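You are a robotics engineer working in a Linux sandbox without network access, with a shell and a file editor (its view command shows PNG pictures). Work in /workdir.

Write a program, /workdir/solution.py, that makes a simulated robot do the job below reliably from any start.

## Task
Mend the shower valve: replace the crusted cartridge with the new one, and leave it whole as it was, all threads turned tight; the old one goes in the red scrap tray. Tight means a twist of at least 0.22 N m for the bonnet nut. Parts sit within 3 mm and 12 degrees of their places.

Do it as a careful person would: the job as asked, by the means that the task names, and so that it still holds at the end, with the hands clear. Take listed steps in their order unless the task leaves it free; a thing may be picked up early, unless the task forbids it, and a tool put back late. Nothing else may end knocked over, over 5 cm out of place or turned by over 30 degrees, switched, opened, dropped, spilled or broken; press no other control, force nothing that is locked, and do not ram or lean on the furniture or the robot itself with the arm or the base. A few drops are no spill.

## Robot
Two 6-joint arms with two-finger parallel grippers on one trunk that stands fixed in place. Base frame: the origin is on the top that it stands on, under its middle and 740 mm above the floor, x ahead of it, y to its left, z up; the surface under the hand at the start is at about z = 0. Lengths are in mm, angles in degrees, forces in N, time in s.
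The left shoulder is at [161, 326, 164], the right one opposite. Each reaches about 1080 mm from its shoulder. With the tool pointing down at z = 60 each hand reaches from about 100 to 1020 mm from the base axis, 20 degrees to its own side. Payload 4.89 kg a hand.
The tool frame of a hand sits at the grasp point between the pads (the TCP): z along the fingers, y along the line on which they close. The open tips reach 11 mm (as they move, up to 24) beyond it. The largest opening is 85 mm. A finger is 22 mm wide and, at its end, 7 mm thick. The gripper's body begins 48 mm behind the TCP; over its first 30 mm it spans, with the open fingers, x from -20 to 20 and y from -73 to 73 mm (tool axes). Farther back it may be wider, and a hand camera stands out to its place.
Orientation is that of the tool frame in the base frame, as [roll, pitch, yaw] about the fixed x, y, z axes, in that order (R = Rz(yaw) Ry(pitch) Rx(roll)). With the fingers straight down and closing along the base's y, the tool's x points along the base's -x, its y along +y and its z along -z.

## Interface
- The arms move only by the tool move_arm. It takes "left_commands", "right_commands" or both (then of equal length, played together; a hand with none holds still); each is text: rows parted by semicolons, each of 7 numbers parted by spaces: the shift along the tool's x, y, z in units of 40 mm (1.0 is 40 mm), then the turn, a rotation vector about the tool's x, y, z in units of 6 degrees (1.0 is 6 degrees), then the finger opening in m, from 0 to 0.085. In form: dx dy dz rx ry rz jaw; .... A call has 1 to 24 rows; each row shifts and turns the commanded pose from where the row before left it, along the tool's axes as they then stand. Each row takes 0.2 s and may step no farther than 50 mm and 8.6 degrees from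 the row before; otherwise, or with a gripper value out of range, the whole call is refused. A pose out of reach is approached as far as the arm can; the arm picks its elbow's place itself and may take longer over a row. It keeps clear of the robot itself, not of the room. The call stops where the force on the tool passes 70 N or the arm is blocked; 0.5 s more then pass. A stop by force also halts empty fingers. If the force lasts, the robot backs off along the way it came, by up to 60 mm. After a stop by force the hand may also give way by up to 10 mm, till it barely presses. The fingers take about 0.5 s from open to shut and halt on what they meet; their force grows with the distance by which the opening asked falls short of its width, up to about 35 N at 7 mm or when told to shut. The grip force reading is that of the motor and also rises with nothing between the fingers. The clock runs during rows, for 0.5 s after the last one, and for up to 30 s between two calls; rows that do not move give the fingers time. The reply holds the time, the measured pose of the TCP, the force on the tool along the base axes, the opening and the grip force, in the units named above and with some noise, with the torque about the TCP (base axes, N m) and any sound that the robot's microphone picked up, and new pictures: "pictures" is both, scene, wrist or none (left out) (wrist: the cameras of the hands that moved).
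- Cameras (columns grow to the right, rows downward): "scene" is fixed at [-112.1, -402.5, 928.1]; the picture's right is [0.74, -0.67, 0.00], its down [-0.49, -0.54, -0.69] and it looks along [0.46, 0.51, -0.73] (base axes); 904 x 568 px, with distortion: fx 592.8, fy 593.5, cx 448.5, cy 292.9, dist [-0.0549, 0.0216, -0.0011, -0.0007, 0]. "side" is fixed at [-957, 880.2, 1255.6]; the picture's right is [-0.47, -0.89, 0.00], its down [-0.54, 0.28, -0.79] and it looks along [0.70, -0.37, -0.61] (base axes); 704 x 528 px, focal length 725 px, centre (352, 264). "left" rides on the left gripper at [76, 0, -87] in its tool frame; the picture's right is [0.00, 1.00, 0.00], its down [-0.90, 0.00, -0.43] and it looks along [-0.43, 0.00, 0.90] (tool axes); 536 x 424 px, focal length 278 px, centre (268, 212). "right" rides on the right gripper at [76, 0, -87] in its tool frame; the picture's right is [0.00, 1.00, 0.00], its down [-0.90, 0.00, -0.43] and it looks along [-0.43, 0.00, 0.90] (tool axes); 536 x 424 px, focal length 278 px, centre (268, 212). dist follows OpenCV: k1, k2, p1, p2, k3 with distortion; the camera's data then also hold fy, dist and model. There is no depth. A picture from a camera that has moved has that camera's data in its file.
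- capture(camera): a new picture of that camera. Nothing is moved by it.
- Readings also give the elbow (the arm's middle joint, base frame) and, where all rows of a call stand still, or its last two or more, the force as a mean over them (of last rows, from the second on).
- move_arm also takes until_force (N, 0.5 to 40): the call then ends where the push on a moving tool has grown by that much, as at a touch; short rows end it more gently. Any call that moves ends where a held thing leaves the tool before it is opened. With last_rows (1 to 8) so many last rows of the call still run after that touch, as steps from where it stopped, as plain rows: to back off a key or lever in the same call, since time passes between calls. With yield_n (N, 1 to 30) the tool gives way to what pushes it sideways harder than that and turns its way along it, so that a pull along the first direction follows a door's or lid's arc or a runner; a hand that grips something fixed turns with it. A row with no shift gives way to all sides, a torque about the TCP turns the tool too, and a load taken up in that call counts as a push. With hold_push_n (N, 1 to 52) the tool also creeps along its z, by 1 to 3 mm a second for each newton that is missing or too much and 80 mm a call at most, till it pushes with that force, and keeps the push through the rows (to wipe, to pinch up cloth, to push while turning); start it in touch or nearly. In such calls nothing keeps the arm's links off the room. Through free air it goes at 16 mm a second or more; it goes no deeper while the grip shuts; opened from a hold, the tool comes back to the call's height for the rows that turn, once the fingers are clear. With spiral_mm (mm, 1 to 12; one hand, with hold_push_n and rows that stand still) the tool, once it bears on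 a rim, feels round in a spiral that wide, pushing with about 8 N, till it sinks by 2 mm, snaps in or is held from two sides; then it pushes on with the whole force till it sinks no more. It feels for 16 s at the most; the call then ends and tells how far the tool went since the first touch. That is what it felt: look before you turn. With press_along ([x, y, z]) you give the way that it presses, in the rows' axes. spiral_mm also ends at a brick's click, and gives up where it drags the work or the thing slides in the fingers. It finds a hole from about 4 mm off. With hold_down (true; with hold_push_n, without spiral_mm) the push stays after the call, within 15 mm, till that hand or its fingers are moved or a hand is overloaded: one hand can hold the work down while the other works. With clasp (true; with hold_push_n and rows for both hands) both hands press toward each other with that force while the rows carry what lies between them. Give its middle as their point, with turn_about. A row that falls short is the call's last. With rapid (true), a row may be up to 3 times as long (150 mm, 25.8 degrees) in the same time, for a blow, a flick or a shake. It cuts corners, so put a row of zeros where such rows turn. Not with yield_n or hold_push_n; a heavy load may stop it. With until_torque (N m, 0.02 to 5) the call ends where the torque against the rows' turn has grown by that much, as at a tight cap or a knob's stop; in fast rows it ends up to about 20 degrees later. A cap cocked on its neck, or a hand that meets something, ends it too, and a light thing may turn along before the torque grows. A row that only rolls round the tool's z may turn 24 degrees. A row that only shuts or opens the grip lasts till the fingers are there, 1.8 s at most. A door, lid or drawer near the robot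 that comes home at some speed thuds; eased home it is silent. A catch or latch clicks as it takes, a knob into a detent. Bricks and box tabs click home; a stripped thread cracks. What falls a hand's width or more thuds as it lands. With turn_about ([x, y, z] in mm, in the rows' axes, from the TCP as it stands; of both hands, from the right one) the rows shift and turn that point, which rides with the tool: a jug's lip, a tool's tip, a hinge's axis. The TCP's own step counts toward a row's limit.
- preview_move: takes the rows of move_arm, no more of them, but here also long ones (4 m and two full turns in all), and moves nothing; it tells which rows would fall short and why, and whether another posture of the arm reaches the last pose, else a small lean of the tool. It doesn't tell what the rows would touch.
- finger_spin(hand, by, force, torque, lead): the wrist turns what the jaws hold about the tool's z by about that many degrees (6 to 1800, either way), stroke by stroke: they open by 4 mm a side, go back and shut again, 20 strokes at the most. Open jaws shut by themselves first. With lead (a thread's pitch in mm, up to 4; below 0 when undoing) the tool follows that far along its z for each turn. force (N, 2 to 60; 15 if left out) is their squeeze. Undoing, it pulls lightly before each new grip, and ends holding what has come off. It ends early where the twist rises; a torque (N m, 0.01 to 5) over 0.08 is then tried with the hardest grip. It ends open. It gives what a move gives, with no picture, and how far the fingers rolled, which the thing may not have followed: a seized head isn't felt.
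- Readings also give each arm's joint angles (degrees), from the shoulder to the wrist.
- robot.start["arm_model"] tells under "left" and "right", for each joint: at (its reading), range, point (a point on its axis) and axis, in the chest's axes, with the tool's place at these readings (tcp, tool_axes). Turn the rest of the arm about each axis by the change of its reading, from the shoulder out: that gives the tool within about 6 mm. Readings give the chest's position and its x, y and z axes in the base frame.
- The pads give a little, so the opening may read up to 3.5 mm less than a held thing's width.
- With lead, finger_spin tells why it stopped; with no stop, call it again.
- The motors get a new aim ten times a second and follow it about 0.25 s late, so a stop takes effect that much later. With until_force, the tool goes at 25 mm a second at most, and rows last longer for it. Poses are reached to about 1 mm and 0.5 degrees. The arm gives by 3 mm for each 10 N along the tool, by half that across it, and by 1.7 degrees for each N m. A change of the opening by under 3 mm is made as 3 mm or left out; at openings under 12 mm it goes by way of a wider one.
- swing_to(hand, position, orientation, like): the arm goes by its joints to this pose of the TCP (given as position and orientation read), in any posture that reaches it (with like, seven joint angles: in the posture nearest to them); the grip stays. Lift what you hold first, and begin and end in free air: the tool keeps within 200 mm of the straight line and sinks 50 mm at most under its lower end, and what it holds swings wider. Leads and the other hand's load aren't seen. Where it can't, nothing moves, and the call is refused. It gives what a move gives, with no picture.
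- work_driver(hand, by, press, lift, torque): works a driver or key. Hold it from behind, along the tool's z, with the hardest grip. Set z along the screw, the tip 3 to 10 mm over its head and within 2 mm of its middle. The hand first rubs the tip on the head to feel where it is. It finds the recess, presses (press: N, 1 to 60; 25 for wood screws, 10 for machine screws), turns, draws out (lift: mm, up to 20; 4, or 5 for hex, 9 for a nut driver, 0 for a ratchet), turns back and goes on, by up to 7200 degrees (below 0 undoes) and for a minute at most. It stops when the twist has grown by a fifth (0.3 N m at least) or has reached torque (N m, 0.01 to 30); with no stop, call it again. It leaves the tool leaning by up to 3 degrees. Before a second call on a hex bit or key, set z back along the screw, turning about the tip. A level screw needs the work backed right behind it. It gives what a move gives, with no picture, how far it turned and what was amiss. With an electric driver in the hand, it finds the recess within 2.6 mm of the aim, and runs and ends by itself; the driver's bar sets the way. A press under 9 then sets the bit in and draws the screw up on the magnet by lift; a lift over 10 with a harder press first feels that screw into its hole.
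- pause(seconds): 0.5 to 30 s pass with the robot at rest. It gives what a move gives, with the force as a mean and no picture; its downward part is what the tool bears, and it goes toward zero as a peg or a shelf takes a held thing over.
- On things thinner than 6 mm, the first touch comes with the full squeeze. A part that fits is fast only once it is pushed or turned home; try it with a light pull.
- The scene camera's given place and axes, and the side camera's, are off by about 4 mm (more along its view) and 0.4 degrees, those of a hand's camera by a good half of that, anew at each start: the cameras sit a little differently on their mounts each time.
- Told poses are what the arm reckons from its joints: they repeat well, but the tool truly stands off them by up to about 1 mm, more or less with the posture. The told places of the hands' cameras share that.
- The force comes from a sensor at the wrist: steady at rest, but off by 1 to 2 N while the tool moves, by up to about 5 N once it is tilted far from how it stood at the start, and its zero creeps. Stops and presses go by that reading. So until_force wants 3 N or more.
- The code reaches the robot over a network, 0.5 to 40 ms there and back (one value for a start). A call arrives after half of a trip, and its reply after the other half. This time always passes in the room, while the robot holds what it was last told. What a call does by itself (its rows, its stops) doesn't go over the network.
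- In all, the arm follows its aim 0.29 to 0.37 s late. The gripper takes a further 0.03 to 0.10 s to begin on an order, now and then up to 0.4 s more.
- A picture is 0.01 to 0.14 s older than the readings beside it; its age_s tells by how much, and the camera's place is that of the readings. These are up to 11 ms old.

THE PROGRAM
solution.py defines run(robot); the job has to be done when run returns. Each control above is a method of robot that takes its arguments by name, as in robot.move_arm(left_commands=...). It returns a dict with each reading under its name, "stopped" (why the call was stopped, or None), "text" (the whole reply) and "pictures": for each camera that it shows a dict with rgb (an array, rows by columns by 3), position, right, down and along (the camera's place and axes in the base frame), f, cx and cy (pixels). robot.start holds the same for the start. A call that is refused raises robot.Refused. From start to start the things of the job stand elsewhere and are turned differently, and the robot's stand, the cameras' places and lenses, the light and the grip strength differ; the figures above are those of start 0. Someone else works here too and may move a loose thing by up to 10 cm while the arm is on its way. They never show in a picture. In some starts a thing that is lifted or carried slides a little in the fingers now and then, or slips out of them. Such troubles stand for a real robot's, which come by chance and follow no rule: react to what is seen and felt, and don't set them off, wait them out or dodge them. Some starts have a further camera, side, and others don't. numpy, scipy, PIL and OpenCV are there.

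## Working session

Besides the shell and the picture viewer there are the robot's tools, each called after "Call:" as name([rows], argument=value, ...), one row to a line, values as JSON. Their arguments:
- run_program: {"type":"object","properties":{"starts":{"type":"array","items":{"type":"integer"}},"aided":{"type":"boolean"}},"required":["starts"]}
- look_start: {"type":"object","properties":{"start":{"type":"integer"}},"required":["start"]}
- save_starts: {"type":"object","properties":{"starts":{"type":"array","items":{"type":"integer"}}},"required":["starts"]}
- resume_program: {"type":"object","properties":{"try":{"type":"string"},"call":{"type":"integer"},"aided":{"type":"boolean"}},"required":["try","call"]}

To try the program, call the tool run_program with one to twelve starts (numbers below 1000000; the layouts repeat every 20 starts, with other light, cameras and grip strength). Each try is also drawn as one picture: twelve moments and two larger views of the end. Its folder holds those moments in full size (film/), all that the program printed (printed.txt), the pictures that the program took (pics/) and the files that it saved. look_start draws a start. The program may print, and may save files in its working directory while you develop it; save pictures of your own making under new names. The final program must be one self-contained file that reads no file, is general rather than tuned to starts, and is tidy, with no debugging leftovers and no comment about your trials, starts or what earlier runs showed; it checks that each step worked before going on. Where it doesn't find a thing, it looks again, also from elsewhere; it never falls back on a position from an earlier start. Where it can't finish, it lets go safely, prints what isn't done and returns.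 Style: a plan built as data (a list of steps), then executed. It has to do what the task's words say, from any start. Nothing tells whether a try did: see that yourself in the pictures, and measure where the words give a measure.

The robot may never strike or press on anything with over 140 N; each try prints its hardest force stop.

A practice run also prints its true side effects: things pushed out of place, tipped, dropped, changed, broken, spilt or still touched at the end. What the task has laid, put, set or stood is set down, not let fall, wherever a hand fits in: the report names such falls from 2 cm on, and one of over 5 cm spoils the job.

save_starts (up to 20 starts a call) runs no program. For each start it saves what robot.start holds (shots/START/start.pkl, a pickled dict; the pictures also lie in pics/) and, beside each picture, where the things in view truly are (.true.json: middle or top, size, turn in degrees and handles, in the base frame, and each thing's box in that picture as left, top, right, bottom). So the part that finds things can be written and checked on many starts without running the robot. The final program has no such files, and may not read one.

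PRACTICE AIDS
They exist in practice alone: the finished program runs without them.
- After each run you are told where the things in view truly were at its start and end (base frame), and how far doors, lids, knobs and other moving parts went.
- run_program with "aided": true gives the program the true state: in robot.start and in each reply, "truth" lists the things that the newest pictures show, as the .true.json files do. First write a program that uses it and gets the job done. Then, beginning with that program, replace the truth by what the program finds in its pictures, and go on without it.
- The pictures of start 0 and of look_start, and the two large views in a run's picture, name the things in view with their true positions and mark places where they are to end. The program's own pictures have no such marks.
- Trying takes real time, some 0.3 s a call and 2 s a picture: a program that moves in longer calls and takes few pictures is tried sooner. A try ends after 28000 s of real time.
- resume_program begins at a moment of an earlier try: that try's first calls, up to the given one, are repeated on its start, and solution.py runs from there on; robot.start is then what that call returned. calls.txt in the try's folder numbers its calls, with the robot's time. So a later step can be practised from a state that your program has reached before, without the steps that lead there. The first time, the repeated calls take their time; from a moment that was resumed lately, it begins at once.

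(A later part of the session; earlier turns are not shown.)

```bash
cd /workdir && cat dev/p2_vision.py
```

```text
# ---------------------------------------------------------------------------------------------
# Shapes of the things. Each stands on its origin; levers, keys and notches point along -x.
# ---------------------------------------------------------------------------------------------

GREEN, OTHER, BRASS, BLUE, RED, WOOD, DARK, WHITE, EDGE, CHROME, ANY = 0, 1, 2, 3, 4, 5, 6, 7, 8, -1, -2
EDGE_BINS = 8


def turned(profile, colours, at=np.eye(4), sides=36):
    """A convex piece from its profile of (radius, z), with a colour for each band."""
    a = (np.arange(sides) + 0.5) * 2 * np.pi / sides
    ring = np.c_[np.cos(a), np.sin(a)] / np.cos(np.pi / sides)
    return np.array([apply(at, np.c_[r * ring, np.full(sides, z)]) for r, z in profile]), colours


def rounded(r, z0, z1, colour, at=np.eye(4), sides=36):
    return turned([(0, z0), (r, z0), (r, z1), (0, z1)], [colour] * 3, at, sides)


def prism(lower, upper, colour):
    """A convex piece between two polygons that run anticlockwise as seen from the upper one."""
    lower, upper = np.array(lower, float), np.array(upper, float)
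    return np.array([0 * lower + lower.mean(0), lower, upper, 0 * upper + upper.mean(0)]), [colour] * 3


def bar(x0, x1, y0, y1, z0, z1, colour):
    return prism(*([(x0, y0, z), (x1, y0, z), (x1, y1, z), (x0, y1, z)] for z in (z0, z1)), colour)


def hidden_by(shape, points, eye, inset=0.25):
    """Which points the convex solid hides from the eye."""
    room = shape[1] - inset - points @ shape[0].T
    rate = (eye - points) @ shape[0].T
    t = room / np.where(abs(rate) < 1e-9, 1e-9, rate)
    return np.where(rate < 0, t, 0).max(1).clip(0) < np.where(rate >= 0, t, 1).min(1).clip(None, 1)


class Shape:
    """Samples of the faces and edges of convex pieces, and what a camera sees of them."""

    def __init__(self, pieces, spacing=3.0):
        self.spacing, self.hulls = spacing, []
        faces, edges = [], []
        for rings, colours in pieces:
            low, high = rings[:-1], rings[1:]
            low2, high2 = np.roll(low, -1, 1), np.roll(high, -1, 1)
            normals = np.cross(high2 - low, high - low2) / 2
            areas = norm(normals, axis=2)
            normals /= areas[..., None]
            planes = np.c_[normals.reshape(-1, 3), (normals * low).sum(2).ravel()]
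            planes = planes[np.unique(planes.round(2) + 0.0, axis=0, return_index=True)[1]]
            self.hulls.append((planes[:, :3], planes[:, 3]))
            for i, j in np.ndindex(areas.shape):
                a, b, c, d = low[i, j], low2[i, j], high[i, j], high2[i, j]
                across, along = self.steps(max(norm(b - a), norm(d - c)), 1.5), self.steps(norm(c - a), 1.5)
                for u, v in itertools.product(across, along):
                    share = 2 * ((1 - v) * norm(b - a) + v * norm(d - c)) / (norm(b - a) + norm(d - c))
                    faces.append([*(1 - v) * (a + u * (b - a)) + v * (c + u * (d - c)), *normals[i, j], colours[i],
                                  share * areas[i, j] / len(across) / len(along)])
                for end, other in ((c, (i, j - 1)), (b, (i - 1, j)))[:2 if i else 1]:
                    steps = self.steps(norm(end - a), 1)
                    edges += [[*a + t * (end - a), *(end - a) / len(steps), *normals[i, j], *normals[other],
                               colours[i], colours[other[0]]] for t in steps]
        self.faces, self.edges = np.array(faces), np.array(edges)
        self.corners = np.unique(np.vstack([rings.reshape(-1, 3) for rings, _ in pieces]).round(2), axis=0)
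        self.middle = (self.corners.min(0) + self.corners.max(0)) / 2

    def resting(self, turn):
        """The pose with that turn whose middle is over the origin and whose lowest point is at z = 0."""
        x, y, _ = apply(turn, [self.middle])[0]
        return frame(-x, -y, -apply(turn, self.corners)[:, 2].min()) @ turn

    def steps(self, length, scale):
        n = int(np.ceil(length / self.spacing / scale))
        return (np.arange(n) + 0.5) / n

    def shown(self, points, eye):
        return ~np.any([hidden_by(hull, points, eye) for hull in self.hulls], 0)

    @staticmethod
    def looks(colours, normals, rays, up):
        """Chrome that mirrors the bench looks green; chrome that mirrors the room does not."""
        mirrored = (2 * (normals * rays).sum(1)[:, None] * normals - rays) @ up
        return np.where(colours == CHROME, np.where(mirrored > 0.05, OTHER, ANY), colours).astype(int)

    def contour(self, pose, eye):
        """The visible edges: points, steps along them, the colours on both sides, outward directions."""
        eye, up = apply(inv(pose), [eye])[0], pose[2, :3]
        points, steps, n1, n2, (c1, c2) = *np.split(self.edges[:, :12], 4, 1), self.edges[:, 12:].T
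        rays = (eye - points) / norm(eye - points, axis=1)[:, None]
        front1, front2 = (n1 * rays).sum(1) > 0, (n2 * rays).sum(1) > 0
        c1, c2 = (np.where(front, self.looks(c, n, rays, up), ANY) for front, c, n in ((front1, c1, n1), (front2, c2, n2)))
        crease = front1 & front2 & (((n1 * n2).sum(1) < 0.87) | (self.edges[:, 12] != self.edges[:, 13]))
        keep = np.flatnonzero(((front1 != front2) | crease) & ((c1 != ANY) | (c2 != ANY)))
        keep = keep[self.shown(points[keep], eye)]
        points, steps, rays = points[keep], steps[keep], rays[keep]
        outward = np.cross(steps, rays)
        lengths = norm(outward, axis=1)
        outward *= (np.sign((outward * (n1 + n2)[keep]).sum(1)) / np.maximum(lengths, 1e-6))[:, None]
        beside = points + self.spacing * outward
        outline = ~crease[keep] & self.shown(beside + 2 * (points - eye), eye)
        weights = lengths * np.where(crease[keep] & (c1 == c2)[keep], 0.35, 1)
        return apply(pose, points), steps @ pose[:3, :3].T, weights, apply(pose, beside), outline

    def surface(self, pose, eye):
        """The visible face samples: points, colours and apparent areas."""
        eye = apply(inv(pose), [eye])[0]
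        points, normals, (colours, areas) = self.faces[:, :3], self.faces[:, 3:6], self.faces[:, 6:].T
        rays = (eye - points) / norm(eye - points, axis=1)[:, None]
        colours, areas = self.looks(colours, normals, rays, pose[2, :3]), areas * (normals * rays).sum(1)
        keep = np.flatnonzero((areas > 0) & (colours != ANY))
        keep = keep[::1 + len(keep) // 400]
        keep = keep[self.shown(points[keep], eye)]
        return apply(pose, points[keep]), colours[keep], areas[keep]


def cartridge(body, band, stem):
    return Shape([
        turned([(0, 0), (15.5, 0), (17.5, 2), (17.5, 13.2), (17.5, 45.5), (16, 46.2), (0, 46.2)],
               [body, body, band, body, body, body]),
        turned([(0, 45), (10.5, 45), (10.5, 61.1), (9, 61.8), (0, 61.8)], [body] * 4, sides=24),
        turned([(0, 61), (4.45, 61), (4.45, 80.9), (3.05, 82.4), (0, 82.4)], [stem] * 4, sides=4),
        bar(-21, -16, -3.9, 3.9, 21.6, 38, band)])


SHAPES = {
    'handle': Shape([
        turned([(0, 0), (7, 0), (18, 0), (17.4, 26.8), (15, 32.4), (0, 32.4)], [DARK] + [CHROME] * 4),
        prism(*([(-73, -5.3, z), (-15, -7.7, z), (-15, 7.7, z), (-73, 5.3, z)] for z in (20, 28)), CHROME),
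        rounded(2.8, 30, 32.6, BLUE, frame(y=-5), 12), rounded(2.8, 30, 32.6, RED, frame(y=5), 12)]),
    'sleeve': Shape([turned([(0, 0), (28, 0), (30, 0), (30, 40.6), (28.5, 43.1), (11.8, 44.3), (0, 44.3)],
                            [ANY, CHROME, CHROME, CHROME, CHROME, ANY])]),
    'nut': Shape([turned([(0, 0), (22.5, 0), (27, 0), (27, 29.8), (25, 32.3), (11.3, 32.3), (0, 32.3)],
                         [ANY, BRASS, BRASS, BRASS, BRASS, ANY])]),
    'old cartridge': cartridge(OTHER, DARK, ANY),
    'new cartridge': cartridge(WHITE, BLUE, BRASS),
    'valve': Shape([bar(-84.85, 84.85, -119.8, 119.8, 0, 12.3, WOOD), rounded(59.8, 48, 50, DARK, sides=72)], 6),
    'tray': Shape([bar(-80, 80, -65, 65, 0, 30, RED)], 6),
    'leaflet': Shape([prism(*([(0, y, 0), (193, y, 0), (150, y, 265)] for y in (210, -210)), OTHER)], 16),
}


# ---------------------------------------------------------------------------------------------
# Pictures of the hand cameras, and the fitting of shapes to them
# ---------------------------------------------------------------------------------------------

def ramp(values, low, high):
    return np.clip((values - low) / (high - low), 0, 1)


def sample(image, uv, interpolation=cv2.INTER_LINEAR):
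    uv = np.asarray(uv, np.float32)
    return cv2.remap(image, uv[..., 0], uv[..., 1], interpolation, borderMode=cv2.BORDER_REPLICATE)


class View:
    """A picture of a hand camera, with a map for each colour and each direction of edges."""

    def __init__(self, arm, picture, robot_balls):
        self.arm, self.tool = arm, arm.pose.copy()
        self.f, self.centre = picture['f'], np.array([picture['cx'], picture['cy']]) - 0.5
        rgb = picture['rgb'].astype(np.float32)
        self.tones = cv2.GaussianBlur(np.sqrt(rgb + 4), (0, 0), 0.7)
        self.open = np.zeros(rgb.shape[:2], np.uint8)
        self.open[3:-3, 3:-3] = 1
        self.mask_robot(robot_balls, arm.width)
        self.maps = np.array(self.colour_maps(rgb) + self.edge_maps(), np.float32)

    @property
    def camera(self):
        return self.tool @ self.arm.mount

    @property
    def eye(self):
        return self.camera[:3, 3]

    def project(self, points, camera=None):
        local = apply(inv(self.camera if camera is None else camera), points)
        return local[..., :2] / np.maximum(local[..., 2:], 1) * self.f + self.centre

    def pixels(self, uv):
        h, w = self.open.shape
        return np.rint(uv[..., 1].clip(0, h - 1)).astype(int), np.rint(uv[..., 0].clip(0, w - 1)).astype(int)

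    def sees(self, points):
        return self.open[self.pixels(self.project(points))] > 0

    def mask_robot(self, balls, opening):
        half, tip = opening / 2, tip_depth(opening)
        outlines = []
        for s in (-1, 1):
            for corners in ([(-0.5, tip), (8, tip), (-0.5, tip - 38), (14, tip - 22)],
                            [(1, tip - 38), (16, tip - 22), (50 - half * 0.4, -52), (55 - half * 0.4, -85), (14 - half, -85)],
                            [(-half, -60), (20, -60), (20, -85), (-half, -85)]):
                outlines.append(apply(self.tool, [(x, s * (half + y), z) for y, z in corners for x in (-11, 12)]))
        around = np.array(list(itertools.product((-1, 0, 1), repeat=3)), float)
        around = around[around.any(1)] / norm(around[around.any(1)], axis=1)[:, None]
        depth = apply(inv(self.camera), balls[:, :3])[:, 2]
        outlines += [ball[:3] + 1.1 * ball[3] * around for ball in balls[depth > balls[:, 3] * 1.2 + 10]]
        for points in outlines:
            cv2.fillConvexPoly(self.open, cv2.convexHull(self.project(points).clip(-3000, 3000).astype(np.int32)), 0)

    def colour_maps(self, rgb):
        r, g, b = np.moveaxis(np.log(cv2.GaussianBlur(rgb, (0, 0), 0.8) + 6), 2, 0)
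        warm, cool = r - g, b - g
        greenish = (warm < -0.08) & (cool < -0.08) & (self.open > 0)
        bench = [np.median(c[greenish]) for c in (warm, cool, g)] if greenish.sum() > 3000 else (-0.25, -0.25, 4.7)
        warm, cool, light = warm - bench[0], cool - bench[1], g - bench[2]
        green = ramp(np.maximum(warm, cool), 0.17, 0.08) * ramp(cool, -0.45, -0.25)
        brass = ramp(warm - cool, 0.4, 0.8) * ramp(cool, -0.1, -0.4)
        blue = ramp(cool - warm, 0.2, 0.5)
        red = ramp(warm, 0.7, 1.0) * ramp(cool, -0.1, 0.1)
        wood = ramp(warm, 0.3, 0.42) * ramp(warm, 0.95, 0.75) * ramp(cool, 0.1, 0)
        dark = ramp(light, -0.2, -0.6) * (1 - green) * (1 - red)
        white = (1 - green) * ramp(abs(warm - cool), 0.4, 0.2) * ramp(light, -0.8, -0.4)
        return [green, 1 - green, brass, blue, red, wood, dark, white]

    def edge_maps(self):
        gx, gy = (cv2.Sobel(self.tones, cv2.CV_32F, *order, scale=1 / 8) for order in ((1, 0), (0, 1)))
        xx, xy, yy = (gx * gx).sum(2), (gx * gy).sum(2), (gy * gy).sum(2)
        maps = []
        for a in np.arange(EDGE_BINS) * np.pi / EDGE_BINS:
            across = (np.sin(a) ** 2 * xx - 2 * np.sin(a) * np.cos(a) * xy + np.cos(a) ** 2 * yy).clip(0)
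            response = ramp(np.sqrt(across), 0.12, 0.45) * (across / (xx + yy + 1e-6)) ** 5
            maps.append(cv2.GaussianBlur(cv2.dilate(response.astype(np.float32), np.ones((3, 3))), (0, 0), 0.8))
        return maps

    def directions(self, points, steps):
        along = self.project(points + 0.1 * steps) - self.project(points)
        return along / np.maximum(norm(along, axis=1), 1e-9)[:, None]

    def find_edges(self, points, steps, reach):
        """The picture's edges nearest to the given ones: places, normals and how distinct they are."""
        uv, along = self.project(points), self.directions(points, steps)
        across = along[:, ::-1] * (1, -1)
        offsets = np.arange(-reach - 0.75, reach + 0.76, 0.25)
        lines = uv[:, None] + offsets[:, None] * across[:, None]
        profile = sum(sample(self.tones, lines + k * along[:, None], cv2.INTER_CUBIC) for k in (-1.5, 0, 1.5)) / 3
        slope, offsets = norm(profile[:, 4:] - profile[:, :-4], axis=2), offsets[2:-2]
        a, b, c = slope[:, :-2], slope[:, 1:-1], slope[:, 2:]
        merit = ((b >= a) & (b > c)) * np.sqrt(b) * np.exp(-0.7 * (offsets[1:-1] / reach) ** 2)
        i, k = np.arange(len(uv)), merit.argmax(1)
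        offset = offsets[k + 1] + 0.125 * (a - c)[i, k] / np.minimum((a - 2 * b + c)[i, k], -1e-6)
        trust = ramp(b[i, k], 0.12, 0.5) * (merit[i, k] > 0) * self.open[self.pixels(uv)]
        return uv + np.where(trust > 0, offset, 0)[:, None] * across, across, trust


def unblocked(points, eye, blockers):
    return ~np.any([np.zeros(len(points), bool)] + [hidden_by(shape, points, eye, 0) for shape in blockers], 0)


def match(shape, pose, views, shifts=np.zeros((1, 3)), blockers=(), most=400):
    """How well the views show the shape's edges, its colours and the bench round it (0 to 1), for each shift."""
    total, count, whole = np.zeros((3, len(shifts))), np.zeros((3, len(shifts))), np.full((3, 1), 1e-9)
    for view in views:
        points, steps, lengths, beside, outline = shape.contour(pose, view.eye)
        along = view.directions(points, steps)
        bins = np.rint(np.arctan2(along[:, 1], along[:, 0]) / np.pi * EDGE_BINS).astype(int) % EDGE_BINS
        patches, colours, areas = shape.surface(pose, view.eye)
        groups = [(points, EDGE + bins, lengths), (patches, colours, areas / np.sqrt(np.bincount(colours, areas)[colours])),
                  (beside[outline], np.full(outline.sum(), GREEN), lengths[outline])]
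        for k, (probes, channels, weights) in enumerate(groups):
            if len(probes) > most:
                picked = np.searchsorted(np.cumsum(weights), (np.arange(most) + 0.5) / most * weights.sum())
                probes, channels, weights = probes[picked], channels[picked], np.full(most, weights.sum() / most)
            rows, columns = view.pixels(view.project(probes + shifts[:, None]))
            seen = view.open[rows, columns] * (weights * unblocked(probes, view.eye, blockers))
            total[k] += (view.maps[channels, rows, columns] * seen).sum(1)
            count[k] += seen.sum(1)
            whole[k] += weights.sum() / len(views)
    return total / np.maximum(count, 0.45 * whole)


def likeness(shape, pose, views, blockers=()):
    edges, colour, _ = match(shape, pose, views, blockers=blockers)[:, 0]
    return float(edges ** 0.6 * colour ** 0.4)


def fit(shape, pose, views, spread, pivot, blockers=(), reaches=(6, 4, 2.5, 1.5), calibrate=False):
    """The pose that lays the shape's edges on those of the views.

    spread tells how far it may be from the given one, along and about the axes of the frame pivot.
    With calibrate, the mount of the camera is corrected along with it.
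    """
    arm, mount, back = views[0].arm, views[0].arm.mount, inv(pivot)
    spread = np.array([*spread, *((3, 3, 3, 0.5, 0.5, 0.5) if calibrate else ())], float)
    x = np.zeros(len(spread))

    def move(x):
        return pivot @ twist(x[:3], x[3:6]) @ back

    def mounted(x):
        return mount @ twist(x[6:9], x[9:]) if calibrate else mount

    for reach in reaches:
        pairs = []
        for view in views:
            points, steps, lengths, _, _ = shape.contour(move(x) @ pose, view.eye)
            keep = view.sees(points) & unblocked(points, view.eye, blockers)
            if keep.any():
                places, normals, trust = view.find_edges(points[keep], steps[keep], reach)
                pairs.append((view, apply(inv(move(x)), points[keep]), places, normals, trust * lengths[keep] / shape.spacing))
        if not pairs:
            break

        def errors(x):
            return np.concatenate([((view.project(apply(move(x), points), view.tool @ mounted(x)) - places) * normals).sum(1)
                                   for view, points, places, normals, _ in pairs])

        for _ in range(4):
            e = errors(x)
            slopes = np.array([errors(x + 0.01 * d) - e for d in np.eye(len(x))]) / 0.01
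            weights = np.concatenate([pair[4] for pair in pairs]) / (1 + (3 * e / reach) ** 2) / (0.5 * reach) ** 2
            x = x - np.linalg.solve((slopes * weights) @ slopes.T + np.diag(spread ** -2), (slopes * weights) @ e + x / spread ** 2)
        arm.mount = mounted(x)
    return move(x) @ pose


def grid(x0, x1, y0, y1, step, z=0.0):
    return np.array(list(itertools.product(np.arange(x0, x1 + 1e-6, step), np.arange(y0, y1 + 1e-6, step), [z])))


def search(shape, rests, places, views, blockers=(), tries=8):
    """The likeness and the pose of the best fit among the resting poses at the places."""
    for view in views:
        probes = places + (0, 0, apply(rests[0], [shape.middle])[0, 2])
        rows, columns = view.pixels(view.project(probes))
        reach = int(14 * view.f / (view.eye[2] - probes[0, 2])) | 1 if len(places) else 1
        bare = cv2.erode(view.maps[GREEN], np.ones((reach, reach)))[rows, columns] > 0.5
        places = places[~(bare & (view.open[rows, columns] > 0))]
    tiles = np.unique((places[:, :2] - places[:, :2].min(0, initial=1e4)) // (50 * shape.spacing), axis=0, return_inverse=True)[1].ravel()
    rough = []
    for tile in (places[tiles == k] for k in np.unique(tiles)):
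        for rest in rests:
            edges, colour, bench = match(shape, twist(tile.mean(0)) @ rest, views, tile - tile.mean(0), most=40)
            scores = (edges + 0.5) * colour * (bench + 0.15)
            rough.append((scores.max(), twist(tile[scores.argmax()]) @ rest))
    fits = [(0.0, None)]
    for _, pose in sorted(rough, key=lambda found: -found[0])[:tries]:
        pivot = twist(apply(pose, [shape.middle])[0])
        pose = fit(shape, pose, views, (10, 10, 0.5, 0.5, 0.5, 10), pivot, blockers, (8, 5, 3, 2))
        fits.append((likeness(shape, pose, views, blockers), pose))
    return max(fits, key=lambda found: found[0])
```

```bash
cd /workdir && cat dev/spy.py dev/aided.py dev/h.py dev/pk.py
```

```text
# ---- development only -------------------------------------------------------------------------
import pickle, time
np.set_printoptions(precision=2, suppress=True, linewidth=160)
class Spy:
    def __init__(s, robot):
        s.r, s.start, s.Refused, s.n, s.tag, s.truth, s.time = robot, robot.start, robot.Refused, 0, '', {}, 0
        s.note(robot.start); s.calls = 0; s.hook = None
    def note(s, rep):
        for t in rep.get('truth') or []: s.truth[t['name']] = t
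        s.time = rep.get('time', s.time)
    def __getattr__(s, name):
        def call(**kw):
            rep = getattr(s.r, name)(**kw); s.note(rep); s.calls += 1
            for cam, pic in (rep.get('pictures') or {}).items():
                if cam in ('left', 'right') and cam + '_position' in rep:
                    s.n += 1
                    d = dict(png=cv2.imencode('.png', pic['rgb'][:, :, ::-1])[1], cam=cam, tag=s.tag, truth=rep.get('truth'), call=s.calls,
                             p=rep[cam + '_position'], o=rep[cam + '_orientation'], w=rep[cam + '_gripper_width'], f=pic['f'], cx=pic['cx'], cy=pic['cy'])
                    pickle.dump(d, open('v%03d.pkl' % s.n, 'wb'))
            if 'text' in rep and name != 'preview_move':
                extra = [l for l in rep['text'].split('\n') if not l.startswith(('left_', 'right_', 'chest', 'time', 'left joints', 'right joints', 'stopped in row', 'taken', 'stops so far', 'head pan'))]
                if extra: print('   [%d %.0fs %s]' % (s.calls, s.time, name), ' | '.join(extra)[:230])
            if s.hook: s.hook(name, rep)
            return rep
        return call

NAMES = dict(handle='lever handle', sleeve='trim sleeve', nut='bonnet nut', old='crusted cartridge', new='new cartridge')
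SEAT = dict(handle=97, sleeve=50, nut=55, old=36, new=36)
GRIP = dict(handle=27, sleeve=29, nut=25, old=56, new=56)
WIDTH = dict(handle=36, sleeve=60, nut=54, old=35, new=35)
HEIGHT = dict(handle=32, sleeve=44, nut=32, old=82, new=82)
def outline(n):
    a = np.radians(np.arange(0, 360, 45)); P = np.c_[WIDTH[n] / 2 * np.cos(a), WIDTH[n] / 2 * np.sin(a), 0 * a]
    return np.vstack([P, [(-74, 0, 20), (-45, 0, 20)]]) if n == 'handle' else P
def shapes(n, T):
    return [drum(T, WIDTH[n] / 2, 0, HEIGHT[n])] + ([block(T, -74, 0, -8, 8, 18, 32)] if n == 'handle' else [])

def run(robot):
    robot = Spy(robot)
    L, R = Arm(robot, 'left'), Arm(robot, 'right')
    room = Room([L, R]); held = {}
    def true(n):
        t = robot.truth[NAMES[n]]; yaw = t['yaw'] + 90
        return frame(*t['centre'][:2], t['foot_top_z'][0], yaw) @ frame(dict(handle=28, old=2, new=2).get(n, 0))
    last = {}
    def hook(name, rep):
        if held and 'left_position' in rep:
            L.read(rep); n = held['n']; t = robot.truth[NAMES[n]]
            rel = np.r_[apply(inv(L.pose), [t['centre']])[0], t['tilt'], wrap(t['yaw'] - yaw_of(L.pose)), L.width]
            if 'rel' in held and (abs(rel - held['rel']) > [1.6, 1.6, 1.6, 1.5, 2.5, 1]).any() and name != 'finger_spin':
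                print('  SLIDE', n, robot.tag, 'call', robot.calls, 't', robot.time, 'dt %.1f' % (robot.time - held['t']), L.pose[:3, 3], held['rel'], '->', rel, t['centre'])
                held['rel'] = rel
            held.setdefault('rel', rel)
    robot.hook = hook
    def travel(arm, goal, load=None):
        for legs in room.routes(arm, goal, arm.jaw or arm.width, load):
            path = [T for leg in legs for T in leg + leg[-1:]]
            if arm.allowed(path):
                arm.play(path); arm.trust_reading(); return
            print('  preview refused', robot.tag, goal[:3, 3], room.clearance(arm, path, arm.jaw or arm.width, load).min())
        raise Trouble('no way to %s' % goal[:3, 3])
    def snap(tag):
        robot.tag = tag; L.rest(1, pictures='wrist')
    def best(poses, **kw):
        c = room.clearance(L, poses, **kw); return c
    for arm in (L, R): arm.line(raised(arm.aim, max(0, 380 - arm.aim[2, 3])))
    h = np.radians(45)
    travel(R, frame(60 + 190 * np.cos(h) - 134 * np.sin(h), -420 + 190 * np.sin(h) + 134 * np.cos(h), 680, 45) @ DOWN)
    for x, y, yaw in ((250, 150, 0), (400, 150, 0), (260, -80, 0), (350, 400, -90), (350, 150, -90), (350, -80, -90)):
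        travel(L, frame(x, y, 380, yaw) @ DOWN); snap('survey')
    t = robot.truth['trim sleeve']; V = frame(*t['centre'][:2])
    t = robot.truth['leaflet']; F = frame(*t['centre'][:2], 0, t['yaw'] + 90) @ frame(-96)
    room.solids['leaflet'] = [block(F, 0, 193, -210, 210, 0, 265, [(-.87, 0, .49, 0)])]
    t = robot.truth['red scrap tray']; TR = frame(*t['top'][:2], 0, t['yaw'])
    room.solids['tray'] = [block(TR, -65, 65, -80, 80, 0, 30)]
    room.solids['board'] = [block(V, -85, 85, -120, 120, 0, 36), drum(V, 60, 0, 50)]
    room.solids['valve'] = [drum(V, 22, 0, 66), drum(V, 7, 0, 118)]
    for n in ('handle', 'sleeve', 'new'): room.solids[n] = shapes(n, true(n))
    for yaw in (100, 10, -80, -170):
        T = V @ frame(0, 0, 175, yaw) @ DOWN
        if best([T])[0] > 0: travel(L, T); snap('calib')
        else: print('no calib view', yaw, best([T]))
    def look(n, T):
        k = 0
        for yaw in (-45, 45, -135, 0, -90, 90, 180):
            for back in ((0, 40)[k % 2],):
                P = frame(*T[:2, 3], T[2, 3] + HEIGHT[n] + 45, yaw) @ frame(back) @ DOWN
                if k < 2 and best([P])[0] > 0: travel(L, P); snap('look ' + n); k += 1
    def pick(n, T, turns, to=None, lift=15):
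        C = [(T @ frame(0, 0, GRIP[n], a) @ DOWN, a) for a in turns]
        op = min(85, WIDTH[n] + 22)
        c = np.minimum(best([P for P, _ in C], opening=op, ignore=(n, 'valve', 'board') if T[2, 3] > 20 else (n,)), best([raised(P, 60) for P, _ in C], opening=op, ignore=(n, 'valve')))
        if to is not None: c = np.minimum(c, best([to @ frame(0, 0, GRIP[n], a) @ DOWN for _, a in C], opening=op, ignore=(n, 'valve', 'board')))
        k = np.argmax(np.minimum(c, 20) - 0.01 * abs(np.array(turns))); P, a = C[k]; print('pick', n, T[:3, 3], 'turn', a, 'clear %.0f' % c[k], 'call', robot.calls)
        L.jaw = op
        travel(L, raised(P, max(HEIGHT[n], 118 - T[2, 3] if T[2, 3] > 20 else 0) - GRIP[n] + 38)); snap('over ' + n)
        t2 = true(n)
        if norm(t2[:2, 3] - T[:2, 3]) > 4:
            print('  MOVED', n, T[:3, 3], yaw_of(T), '->', t2[:3, 3], yaw_of(t2), 'call', robot.calls); room.solids[n] = shapes(n, t2); look(n, t2); return pick(n, t2, turns, to, lift)
        L.line(P); snap('at ' + n); L.grip(0); snap('held ' + n)
        if L.width < WIDTH[n] - 6: raise Trouble('missed ' + n + str(true(n)[:3, 3]))
        room.solids.pop(n, None); held.update(n=n, t=robot.time); held.pop('rel', None); hook('x', L.reply)
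        G = inv(L.pose) @ T
        return G
    def regauge(n, G):
        if L.width < WIDTH[n] - 6:
            L.rest(4); L.grip(85); held.clear(); snap('lost ' + n); raise Trouble('LOST ' + n + str(robot.truth[NAMES[n]]))
        t = robot.truth[NAMES[n]]; dz = t['centre'][2] - HEIGHT[n] / 2 - (L.pose @ G)[2, 3]
        return G @ frame(z=dz) if abs(dz) > 1.6 else G
    def lift(n, G, z):
        for k in range(3):
            L.line(raised(L.aim, z - (L.aim @ G)[2, 3]), 8); snap('held ' + n)
            G2 = regauge(n, G)
            if G2 is G: break
            G = G2
        return G
    def put(n, G, T, hover):
        travel(L, raised(T @ inv(G), hover), apply(G, outline(n))); snap('held ' + n)
        G = regauge(n, G)
        L.line(raised(T @ inv(G), hover)); L.trust_reading()
        for k in range(4):
            L.line(raised(T @ inv(G), -5), 5, until_force=5 if T[2, 3] < 20 else 10)
            G = regauge(n, G)
            err = (L.pose @ G)[2, 3] - T[2, 3]
            if err < 3: break
            print('  stuck', n, err, L.force); L.line(twist(L.force * [.2, .2, 0]) @ raised(L.aim, .5))
        print('put', n, T[:3, 3], 'err %.1f' % err, L.force)
    def release(n):
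        held.clear(); L.grip(min(85, WIDTH[n] + 22)); L.line(raised(L.aim, 70)); snap('after ' + n); t = robot.truth[NAMES[n]]; print('   now', t['centre'], t['yaw'], t['tilt'], t['foot_top_z'])
        room.solids[n] = shapes(n, true(n))
    def press(n, opening, top):
        L.grip(opening); z = top + tip_depth(opening)
        L.line(raised(L.aim, z + 6 - L.aim[2, 3])); L.line(raised(L.aim, -25), 5, until_force=32); print('  press', n, L.pose[2, 3] - z, L.force)
        L.line(raised(L.aim, 70)); snap('after ' + n); t = robot.truth[NAMES[n]]; print('   now', t['centre'], t['yaw'], t['tilt'], t['foot_top_z'])
    def spot(n, G):
        C = [frame(x, y, 0, yaw) for x in range(150, 520, 25) for y in range(-220, 600, 25) for yaw in (0, -60)]
        P = np.array([T[:3, 3] for T in C]); free = np.min([distance_to(s, P + [0, 0, 10]) for S in room.solids.values() for s in S], 0)
        C = [T for T, f in zip(C, free) if f > 75]
        c = best([T @ inv(G) for T in C], load=apply(G, outline(n)))
        return C[np.argmax([min(ci, 30) * 5 - norm(T[:2, 3] - V[:2, 3]) for ci, T in zip(c, C)])]
    def spin(**kw):
        L.read(robot.finger_spin(hand='left', **kw)); L.aim = L.pose.copy(); return L.reply['stopped'] and 'limit' not in L.reply['stopped']
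    try:
        for n in ('handle', 'sleeve', 'nut', 'old'):
            G = pick(n, raised(V, SEAT[n]), [0])
            if n == 'nut':
                held.clear()
                for k in range(5):
                    if spin(by=-1800, force=20, lead=-1.5): break
                L.jaw = 0; snap('held nut'); T = true(n); T = frame(*V[:2, 3], T[2, 3], yaw_of(L.pose)); G = inv(L.pose) @ T
                held.update(n=n, t=robot.time); hook('x', L.reply)
            G = lift(n, G, 133 if n != 'old' else 82)
            if n == 'old':
                room.solids['valve'].pop()
                C = [TR @ frame(x, y, 4) @ frame(yaw=yaw - yaw_of(TR)) for x in (-25, 0, 25) for y in (-40, 0, 40) for yaw in (0, 60, -60, -120)]
                c = np.minimum(best([T @ inv(G) for T in C], opening=57, ignore=('tray',)), best([raised(T, 80) @ inv(G) for T in C], opening=57))
                k = np.argmax([min(ci, 20) * 5 - norm(T[:2, 3] - TR[:2, 3]) for ci, T in zip(c, C)]); print('tray clear', c[k])
                put(n, G, C[k], 45)
            else: put(n, G, spot(n, G), 18)
            release(n)
        for n in ('new', 'nut', 'sleeve', 'handle'):
            look(n, true(n))
            T = true(n); S = raised(V, SEAT[n] + (5 if n == 'nut' else 0))
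            if n == 'nut': T = frame(*T[:3, 3])
            G = pick(n, T, [0, 180] if n == 'handle' else list(range(-180, 180, 15)), S)
            G = lift(n, G, 18)
            put(n, G, S, (82 if n == 'new' else 133) - S[2, 3])
            if n == 'new': room.solids['valve'].append(drum(V, 7, 0, 118))
            if n == 'nut':
                held.clear()
                for k in range(5):
                    if spin(by=1800, force=20, lead=1.5, torque=0.4): break
            release(n)
            if n != 'nut': press(n, dict(new=0, sleeve=32, handle=0)[n], dict(new=118, sleeve=94, handle=129)[n])
    except Trouble as e:
        print('TROUBLE', e, 'call', robot.calls)
        snap('trouble')
import pickle, glob, sys, time, re
exec(open('/workdir/dev/p1_motion.py').read()+open('/workdir/dev/p2_vision.py').read())
sys.path.insert(0,'/workdir/dev'); from pk import ld, sheet, lab
np.set_printoptions(precision=2, suppress=True, linewidth=170)
class Rb: pass
TN={'handle':'lever handle','sleeve':'trim sleeve','nut':'bonnet nut','old cartridge':'crusted cartridge','new cartridge':'new cartridge'}
def setup(run):
    r=Rb(); r.start=pickle.load(open('/workdir/shots/%d/start.pkl'%(int(re.search(r'start(\d+)',run).group(1))%20),'rb'))
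    L,R=Arm(r,'left'),Arm(r,'right')
    h=np.radians(45); R.aim=frame(60 + 190 * np.cos(h) - 134 * np.sin(h), -420 + 190 * np.sin(h) + 134 * np.cos(h), 680, 45) @ DOWN
    for A in (L,R):
        A.mount=np.eye(4); a=np.array([-0.429,0,0.903]); a/=norm(a); A.mount[:3,:3]=np.array([[0,1,0],[-a[2],0,a[0]],a]).T; A.mount[:3,3]=[76,0,-87]
    return L,R
def mk(L,R,d):
    L.read({'left_position':d['p'],'left_orientation':d['o'],'left_ft_force':[0,0,0],'left_torque':[0,0,0],'left_gripper_width':d['w']}); L.aim=L.pose
    v=View(L,dict(rgb=d['bgr'][:,:,::-1],f=d['f'],cx=d['cx'],cy=d['cy']),np.vstack([MAST,R.body(),L.posture(L.pose[None])[0][0]])); v.d=d; return v
def load(run,*tags):
    out=[]
    for f in sorted(glob.glob(run+'/v*.pkl')):
        d=pickle.load(open(f,'rb'))
        if any(d['tag'].startswith(t) for t in tags): out.append(ld(f))
    return out
def tru(d,n):
    t={t['name']:t for t in d['truth']}
    if n=='valve':
        c=t['trim sleeve']['centre']; return frame(c[0],c[1])
    if n=='tray': t=t['red scrap tray']; return frame(*t['top'][:2],0,t['yaw']+90)
    if n=='leaflet': t=t['leaflet']; return frame(*t['centre'][:2],0,t['yaw']+90)@frame(-96)
    t=t[TN[n]]; return frame(*t['centre'][:2], t['centre'][2]-{'handle':16,'sleeve':22,'nut':16}.get(n,41), t['yaw']+90) @ frame({'handle':28,'sleeve':0,'nut':0}.get(n,2))
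def draw(v,items,s=1,mask=True,crop=None):
    im=v.d['bgr'].copy()
    if mask: im[v.open==0]=im[v.open==0]//2+np.uint8([60,0,60])
    im=cv2.resize(im,None,fx=s,fy=s,interpolation=cv2.INTER_CUBIC)
    for n,T in items:
        P=(SHAPES[n] if isinstance(n,str) else n).contour(T,v.eye)[0]
        for u in (v.project(P)+.5)*s-.5:
            if 0<=u[0]<im.shape[1]-1 and 0<=u[1]<im.shape[0]-1: im[int(round(u[1])),int(round(u[0]))]=(255,0,255) if s<2 else (255,255,0)
    if crop: im=im[crop[1]*s:crop[3]*s,crop[0]*s:crop[2]*s]
    return lab(im,v.d['file'][-17:-4]+' '+v.d['tag'])
RUNS=sorted(glob.glob('/workdir/runs/011_*')+glob.glob('/workdir/runs/019_*')+glob.glob('/workdir/runs/020_*'))
def valve_blockers(V): return [drum(V,33,50.5,97),drum(V,20,97,131),block(V,-77,0,-10,10,112,128),block(V,-115,115,-11,11,12,38),block(V,-11,11,-115,115,12,38)]
def calib(run,shape=None):
    L,R=setup(run); D=load(run,'calib'); vs=[mk(L,R,d) for d in D]; V=tru(D[0],'valve')
    V=fit(shape or SHAPES['valve'],V,vs,(5,5,.3,.3,.3,3),V,valve_blockers(V),(10,6,4,2.5,1.5,1.5),True)
    return L,R,V,vs
def resid(shape,T,views,blockers=(),reach=2):
    E=[];W=[]
    for v in views:
        p,st,ln,_,_=shape.contour(T,v.eye); k=v.sees(p)&unblocked(p,v.eye,blockers)
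        if not k.any(): continue
        q,n,tr=v.find_edges(p[k],st[k],reach); E.append(((v.project(p[k])-q)*n).sum(1)); W.append(np.c_[tr,ln[k]])
    E,W=np.concatenate(E),np.concatenate(W)
    return (W[:,0]*W[:,1]*np.exp(-(E/.6)**2)).sum()/W[:,1].sum()
SH={'handle':'handle','sleeve':'sleeve','nut':'nut','new cartridge':'new','old cartridge':'old'}
def table_views(run,L,R,n):
    D=load(run,'look '+SH[n],'over '+SH[n],'at '+SH[n]); k=[i for i,d in enumerate(D) if d['tag'].startswith('look')]
    if len(k)<2: return []
    D=D[k[-2]:]
    try:
        T=[tru(d,n) for d in D]
    except KeyError: return []
    if norm(T[0][:3,3]-T[-1][:3,3])>2: return []
    return [mk(L,R,d) for d in D]
import pickle, glob, sys, cv2, numpy as np
def ld(f):
    d=pickle.load(open(f,'rb')); d['bgr']=cv2.imdecode(d['png'],1); d['file']=f; return d
def sheet(ims, out='dev/a.png', cols=3, s=1.0):
    ims=[cv2.resize(i,None,fx=s,fy=s,interpolation=cv2.INTER_AREA if s<1 else cv2.INTER_CUBIC) for i in ims]
    h,w=max(i.shape[0] for i in ims),max(i.shape[1] for i in ims); cols=min(cols,len(ims))
    W=np.zeros((h*((len(ims)+cols-1)//cols),w*cols,3),np.uint8)
    for k,i in enumerate(ims): W[k//cols*h:k//cols*h+i.shape[0],k%cols*w:k%cols*w+i.shape[1]]=i
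    cv2.imwrite(out,W)
def lab(i,t):
    i=np.ascontiguousarray(i); cv2.putText(i,t,(3,12),0,.42,(0,255,255),1,cv2.LINE_AA); return i
if __name__=='__main__':
    import argparse
    a=argparse.ArgumentParser(); a.add_argument('f',nargs='+'); a.add_argument('-c',type=int,default=3); a.add_argument('-s',type=float,default=1); a.add_argument('-x',type=int,nargs=4); a.add_argument('-t'); a.add_argument('-n',type=int,default=99)
    a=a.parse_args(); ims=[]
    for f in a.f:
        d=ld(f)
        if a.t and not any(t in d['tag'] for t in a.t.split(',')): continue
        i=d['bgr']
        if a.x: i=i[a.x[1]:a.x[3],a.x[0]:a.x[2]]
        ims.append(lab(i,f.replace('runs/','').replace('.pkl','').replace('start','s')+' '+d['tag']))
    sheet(ims[:a.n],cols=a.c,s=a.s)
```

View /workdir/start0/pics/000_scene.png

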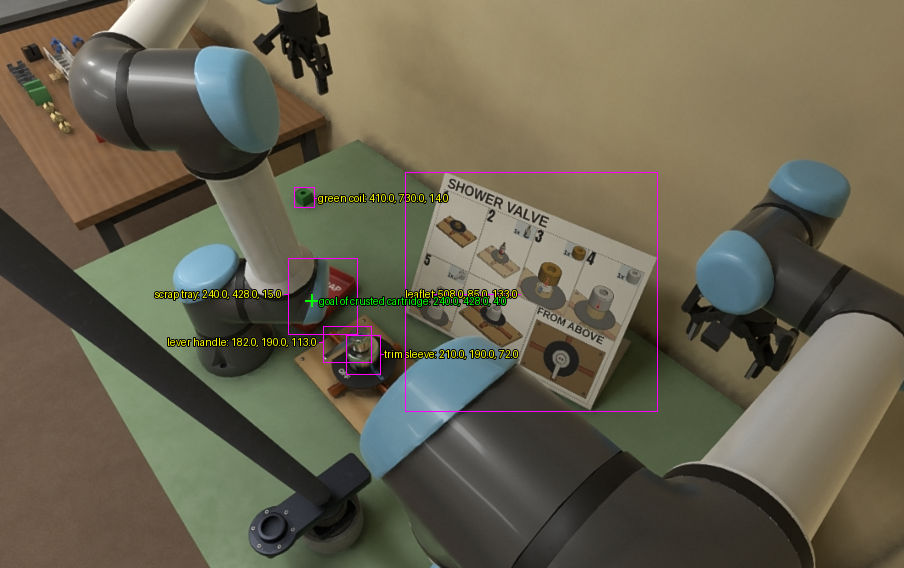

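```bash
cd /workdir && ls runs | tr '\n' ' ' && cat runs/020_start13/printed.txt 2>/dev/null | head -70; ls runs/020_*; python3 dev/pk.py runs/019_start5/v*.pkl -t held -c 5 -s 0.6
```

```text
002_start4 003_start4 004_start4 005_start4 006_start4 007_start4 008_start4 009_start4 010_start0 010_start9 011_start0 011_start9 012_start9 013_start0 014_start0 015_start0 016_start9 017_start9 018_start0 019_start1 019_start10 019_start11 019_start12 019_start2 019_start3 019_start5 019_start6 019_start7 019_start8 020_start13 020_start14 020_start15 020_start16 020_start17 020_start18 020_start19 020_start24 021_start24 pick handle [310. 190.  97.] turn 0 clear 8 call 35
put handle [225. -20.   0.] err -1.1 [ 0.  -0.3  0.6]
   now [212.0, 5.0, 16.0] -150.0 0 [0.0, 32.0]
pick sleeve [310. 190.  50.] turn 0 clear 69 call 52
   [60 81s move_arm] heard: pop
put sleeve [350. -20.   0.] err -0.3 [ 0.7 -0.4  0.8]
   now [350.0, -20.0, 22.0] -150.0 0 [0.0, 44.0]
pick nut [310. 190.  55.] turn 0 clear 69 call 69
   [77 166s finger_spin] fingers rolled: -850.0 | strokes: 6
   [78 238s finger_spin] fingers rolled: -721.0 | strokes: 7
   [79 306s finger_spin] fingers rolled: -437.0 | strokes: 7
   [80 374s finger_spin] fingers rolled: -486.0 | strokes: 8 | stopped: it has come off its thread and is still held
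put nut [450. -70.   0.] err -0.2 [-0.2  0.3  0.9]
   now [451.0, -70.0, 16.0] 98.0 0 [0.0, 32.0]
pick old [310. 190.  36.] turn 0 clear 72 call 91
tray clear 63.0
  SLIDE old held old call 102 t 403.3 dt 6.0 [429.7 485.3 106.5] [  1.73  -0.36  15.6    0.   -89.9   34.8 ] -> [  1.73  -0.36  15.5    0.   -83.9   34.8 ] [428.0, 485.0, 91.0]
put old [430. 485.   4.] err 0.4 [0.4 0.1 1.1]
   now [428.0, 485.0, 45.0] -84.0 0 [4.0, 86.0]
pick new [121.64 132.46   0.  ] turn 15 clear 31 call 114
put new [310. 190.  36.] err -0.1 [0.2 0.1 1.1]
   now [308.0, 190.0, 77.0] -89.0 0 [36.0, 118.0]
  press new -0.4000000000000057 [0.4 0.1 2.7]
   now [308.0, 190.0, 77.0] -89.0 0 [36.0, 118.0]
pick nut [451. -70.   0.] turn 0 clear 7 call 144
put nut [310. 190.  60.] err 0.5 [ 0.9 -0.6 -0.2]
   [159 547s finger_spin] fingers rolled: 1070.0 | strokes: 7
   [160 568s finger_spin] fingers rolled: 28.0 | strokes: 2 | stopped: the twist at the wrist rose to the torque asked for
   now [310.0, 190.0, 71.0] 80.0 0 [55.0, 87.0]
pick sleeve [350. -20.   0.] turn 0 clear 1 call 169
put sleeve [310. 190.  50.] err 1.4 [ 0.5 -0.6  1.4]
   now [310.0, 191.0, 73.0] -90.0 0 [51.0, 95.0]
   [189 607s move_arm] heard: snap
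  press sleeve 1.7424913494809715 [-0.3 -1.4  3.8]
   now [310.0, 190.0, 72.0] -90.0 0 [50.0, 94.0]
pick handle [226.   -19.25   0.  ] turn 0 clear 6 call 197
TROUBLE missed handle[168.84  53.25   0.  ] call 204
runs/020_start13:
calls.txt
film
film.png
pics
printed.txt
solution.py
v001.pkl
v002.pkl
v003.pkl
v004.pkl
v005.pkl
v006.pkl
v007.pkl
v008.pkl
v009.pkl
v010.pkl
v011.pkl
v012.pkl
v013.pkl
v014.pkl
v015.pkl
v016.pkl
v017.pkl
v018.pkl
v019.pkl
v020.pkl
v021.pkl
v022.pkl
v023.pkl
v024.pkl
v025.pkl
v026.pkl
v027.pkl
v028.pkl
v029.pkl
v030.pkl
v031.pkl
v032.pkl
v033.pkl
v034.pkl
v035.pkl
v036.pkl
v037.pkl
v038.pkl
v039.pkl
v040.pkl
v041.pkl
v042.pkl
v043.pkl
v044.pkl
v045.pkl
v046.pkl
v047.pkl
v048.pkl
v049.pkl
v050.pkl
v051.pkl
v052.pkl
v053.pkl
v054.pkl
v055.pkl
v056.pkl
v057.pkl
v058.pkl
v059.pkl
v060.pkl
v061.pkl
v062.pkl
v063.pkl
v064.pkl
v065.pkl
v066.pkl
v067.pkl

runs/020_start14:
calls.txt
film
film.png
pics
printed.txt
solution.py
v001.pkl
v002.pkl
v003.pkl
v004.pkl
v005.pkl
v006.pkl
v007.pkl
v008.pkl
v009.pkl
v010.pkl
v011.pkl
v012.pkl
v013.pkl
v014.pkl
v015.pkl
v016.pkl
v017.pkl
v018.pkl
v019.pkl
v020.pkl
v021.pkl
v022.pkl
v023.pkl
v024.pkl
v025.pkl
v026.pkl
v027.pkl
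v028.pkl
v029.pkl
v030.pkl
v031.pkl
v032.pkl
v033.pkl
v034.pkl
v035.pkl
v036.pkl
v037.pkl
v038.pkl
v039.pkl
v040.pkl
v041.pkl
v042.pkl
v043.pkl
v044.pkl
v045.pkl
v046.pkl
v047.pkl
v048.pkl
v049.pkl
v050.pkl
v051.pkl
v052.pkl
v053.pkl
v054.pkl
v055.pkl
v056.pkl
v057.pkl
v058.pkl
v059.pkl
v060.pkl
v061.pkl
v062.pkl
v063.pkl
v064.pkl
v065.pkl
v066.pkl
v067.pkl
v068.pkl
v069.pkl
v070.pkl

runs/020_start15:
calls.txt
film
film.png
pics
printed.txt
solution.py
v001.pkl
v002.pkl
v003.pkl
v004.pkl
v005.pkl
v006.pkl
v007.pkl
v008.pkl
v009.pkl
v010.pkl
v011.pkl
v012.pkl
v013.pkl
v014.pkl
v015.pkl
v016.pkl
v017.pkl
v018.pkl
v019.pkl
v020.pkl
v021.pkl
v022.pkl
v023.pkl
v024.pkl
v025.pkl
v026.pkl
v027.pkl
v028.pkl
v029.pkl
v030.pkl
v031.pkl
v032.pkl
v033.pkl
v034.pkl
v035.pkl
v036.pkl
v037.pkl
v038.pkl
v039.pkl
v040.pkl
v041.pkl
v042.pkl
v043.pkl
v044.pkl

runs/020_start16:
calls.txt
film
film.png
pics
printed.txt
solution.py
v001.pkl
v002.pkl
v003.pkl
v004.pkl
v005.pkl
v006.pkl
v007.pkl
v008.pkl
v009.pkl
v010.pkl
v011.pkl
v012.pkl
v013.pkl
v014.pkl
v015.pkl
v016.pkl
v017.pkl
v018.pkl
v019.pkl
v020.pkl
v021.pkl
v022.pkl
v023.pkl
v024.pkl
v025.pkl
v026.pkl
v027.pkl
v028.pkl
v029.pkl
v030.pkl
v031.pkl
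v032.pkl
v033.pkl
v034.pkl
v035.pkl
v036.pkl
v037.pkl
v038.pkl
v039.pkl
v040.pkl
v041.pkl
v042.pkl
v043.pkl
v044.pkl
v045.pkl
v046.pkl
v047.pkl
v048.pkl
v049.pkl
v050.pkl
v051.pkl
v052.pkl
v053.pkl
v054.pkl
v055.pkl
v056.pkl
v057.pkl
v058.pkl
v059.pkl
v060.pkl
v061.pkl
v062.pkl
v063.pkl
v064.pkl
v065.pkl
v066.pkl
v067.pkl
v068.pkl
v069.pkl
v070.pkl

runs/020_start17:
calls.txt
film
film.png
pics
printed.txt
solution.py
v001.pkl
v002.pkl
v003.pkl
v004.pkl
v005.pkl
v006.pkl
v007.pkl
v008.pkl
v009.pkl
v010.pkl
v011.pkl
v012.pkl
v013.pkl
v014.pkl
v015.pkl

runs/020_start18:
calls.txt
film
film.png
pics
printed.txt
solution.py
v001.pkl
v002.pkl
v003.pkl
v004.pkl
v005.pkl
v006.pkl
v007.pkl
v008.pkl
v009.pkl
v010.pkl
v011.pkl
v012.pkl
v013.pkl
v014.pkl
v015.pkl
v016.pkl
v017.pkl
v018.pkl
v019.pkl
v020.pkl
v021.pkl
v022.pkl
v023.pkl
v024.pkl
v025.pkl
v026.pkl
v027.pkl
v028.pkl
v029.pkl
v030.pkl
v031.pkl
v032.pkl
v033.pkl
v034.pkl
v035.pkl
v036.pkl
v037.pkl
v038.pkl
v039.pkl
v040.pkl
v041.pkl
v042.pkl
v043.pkl
v044.pkl
v045.pkl
v046.pkl
v047.pkl
v048.pkl
v049.pkl
v050.pkl
v051.pkl
v052.pkl
v053.pkl
v054.pkl
v055.pkl
v056.pkl
v057.pkl
v058.pkl
v059.pkl
v060.pkl
v061.pkl
v062.pkl
v063.pkl
v064.pkl
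v065.pkl
v066.pkl
v067.pkl
v068.pkl
v069.pkl
v070.pkl

runs/020_start19:
calls.txt
film
film.png
pics
printed.txt
solution.py
v001.pkl
v002.pkl
v003.pkl
v004.pkl
v005.pkl
v006.pkl
v007.pkl
v008.pkl
v009.pkl
v010.pkl
v011.pkl
v012.pkl
v013.pkl
v014.pkl
v015.pkl
v016.pkl
v017.pkl
v018.pkl
v019.pkl
v020.pkl
v021.pkl
v022.pkl
v023.pkl
v024.pkl
v025.pkl
v026.pkl
v027.pkl
v028.pkl
v029.pkl
v030.pkl
v031.pkl
v032.pkl
v033.pkl
v034.pkl
v035.pkl
v036.pkl
v037.pkl
v038.pkl
v039.pkl
v040.pkl
v041.pkl
v042.pkl
v043.pkl
v044.pkl
v045.pkl
v046.pkl
v047.pkl
v048.pkl
v049.pkl
v050.pkl
v051.pkl
v052.pkl
v053.pkl
v054.pkl
v055.pkl
v056.pkl
v057.pkl
v058.pkl
v059.pkl
v060.pkl
v061.pkl
v062.pkl
v063.pkl
v064.pkl
v065.pkl
v066.pkl
v067.pkl
v068.pkl
v069.pkl
v070.pkl
v071.pkl

runs/020_start24:
calls.txt
film
film.png
pics
printed.txt
solution.py
v001.pkl
v002.pkl
v003.pkl
v004.pkl
v005.pkl
v006.pkl
v007.pkl
v008.pkl
v009.pkl
v010.pkl
v011.pkl
v012.pkl
v013.pkl
v014.pkl
v015.pkl
v016.pkl
v017.pkl
v018.pkl
v019.pkl
v020.pkl
v021.pkl
v022.pkl
v023.pkl
v024.pkl
v025.pkl
v026.pkl
v027.pkl
```

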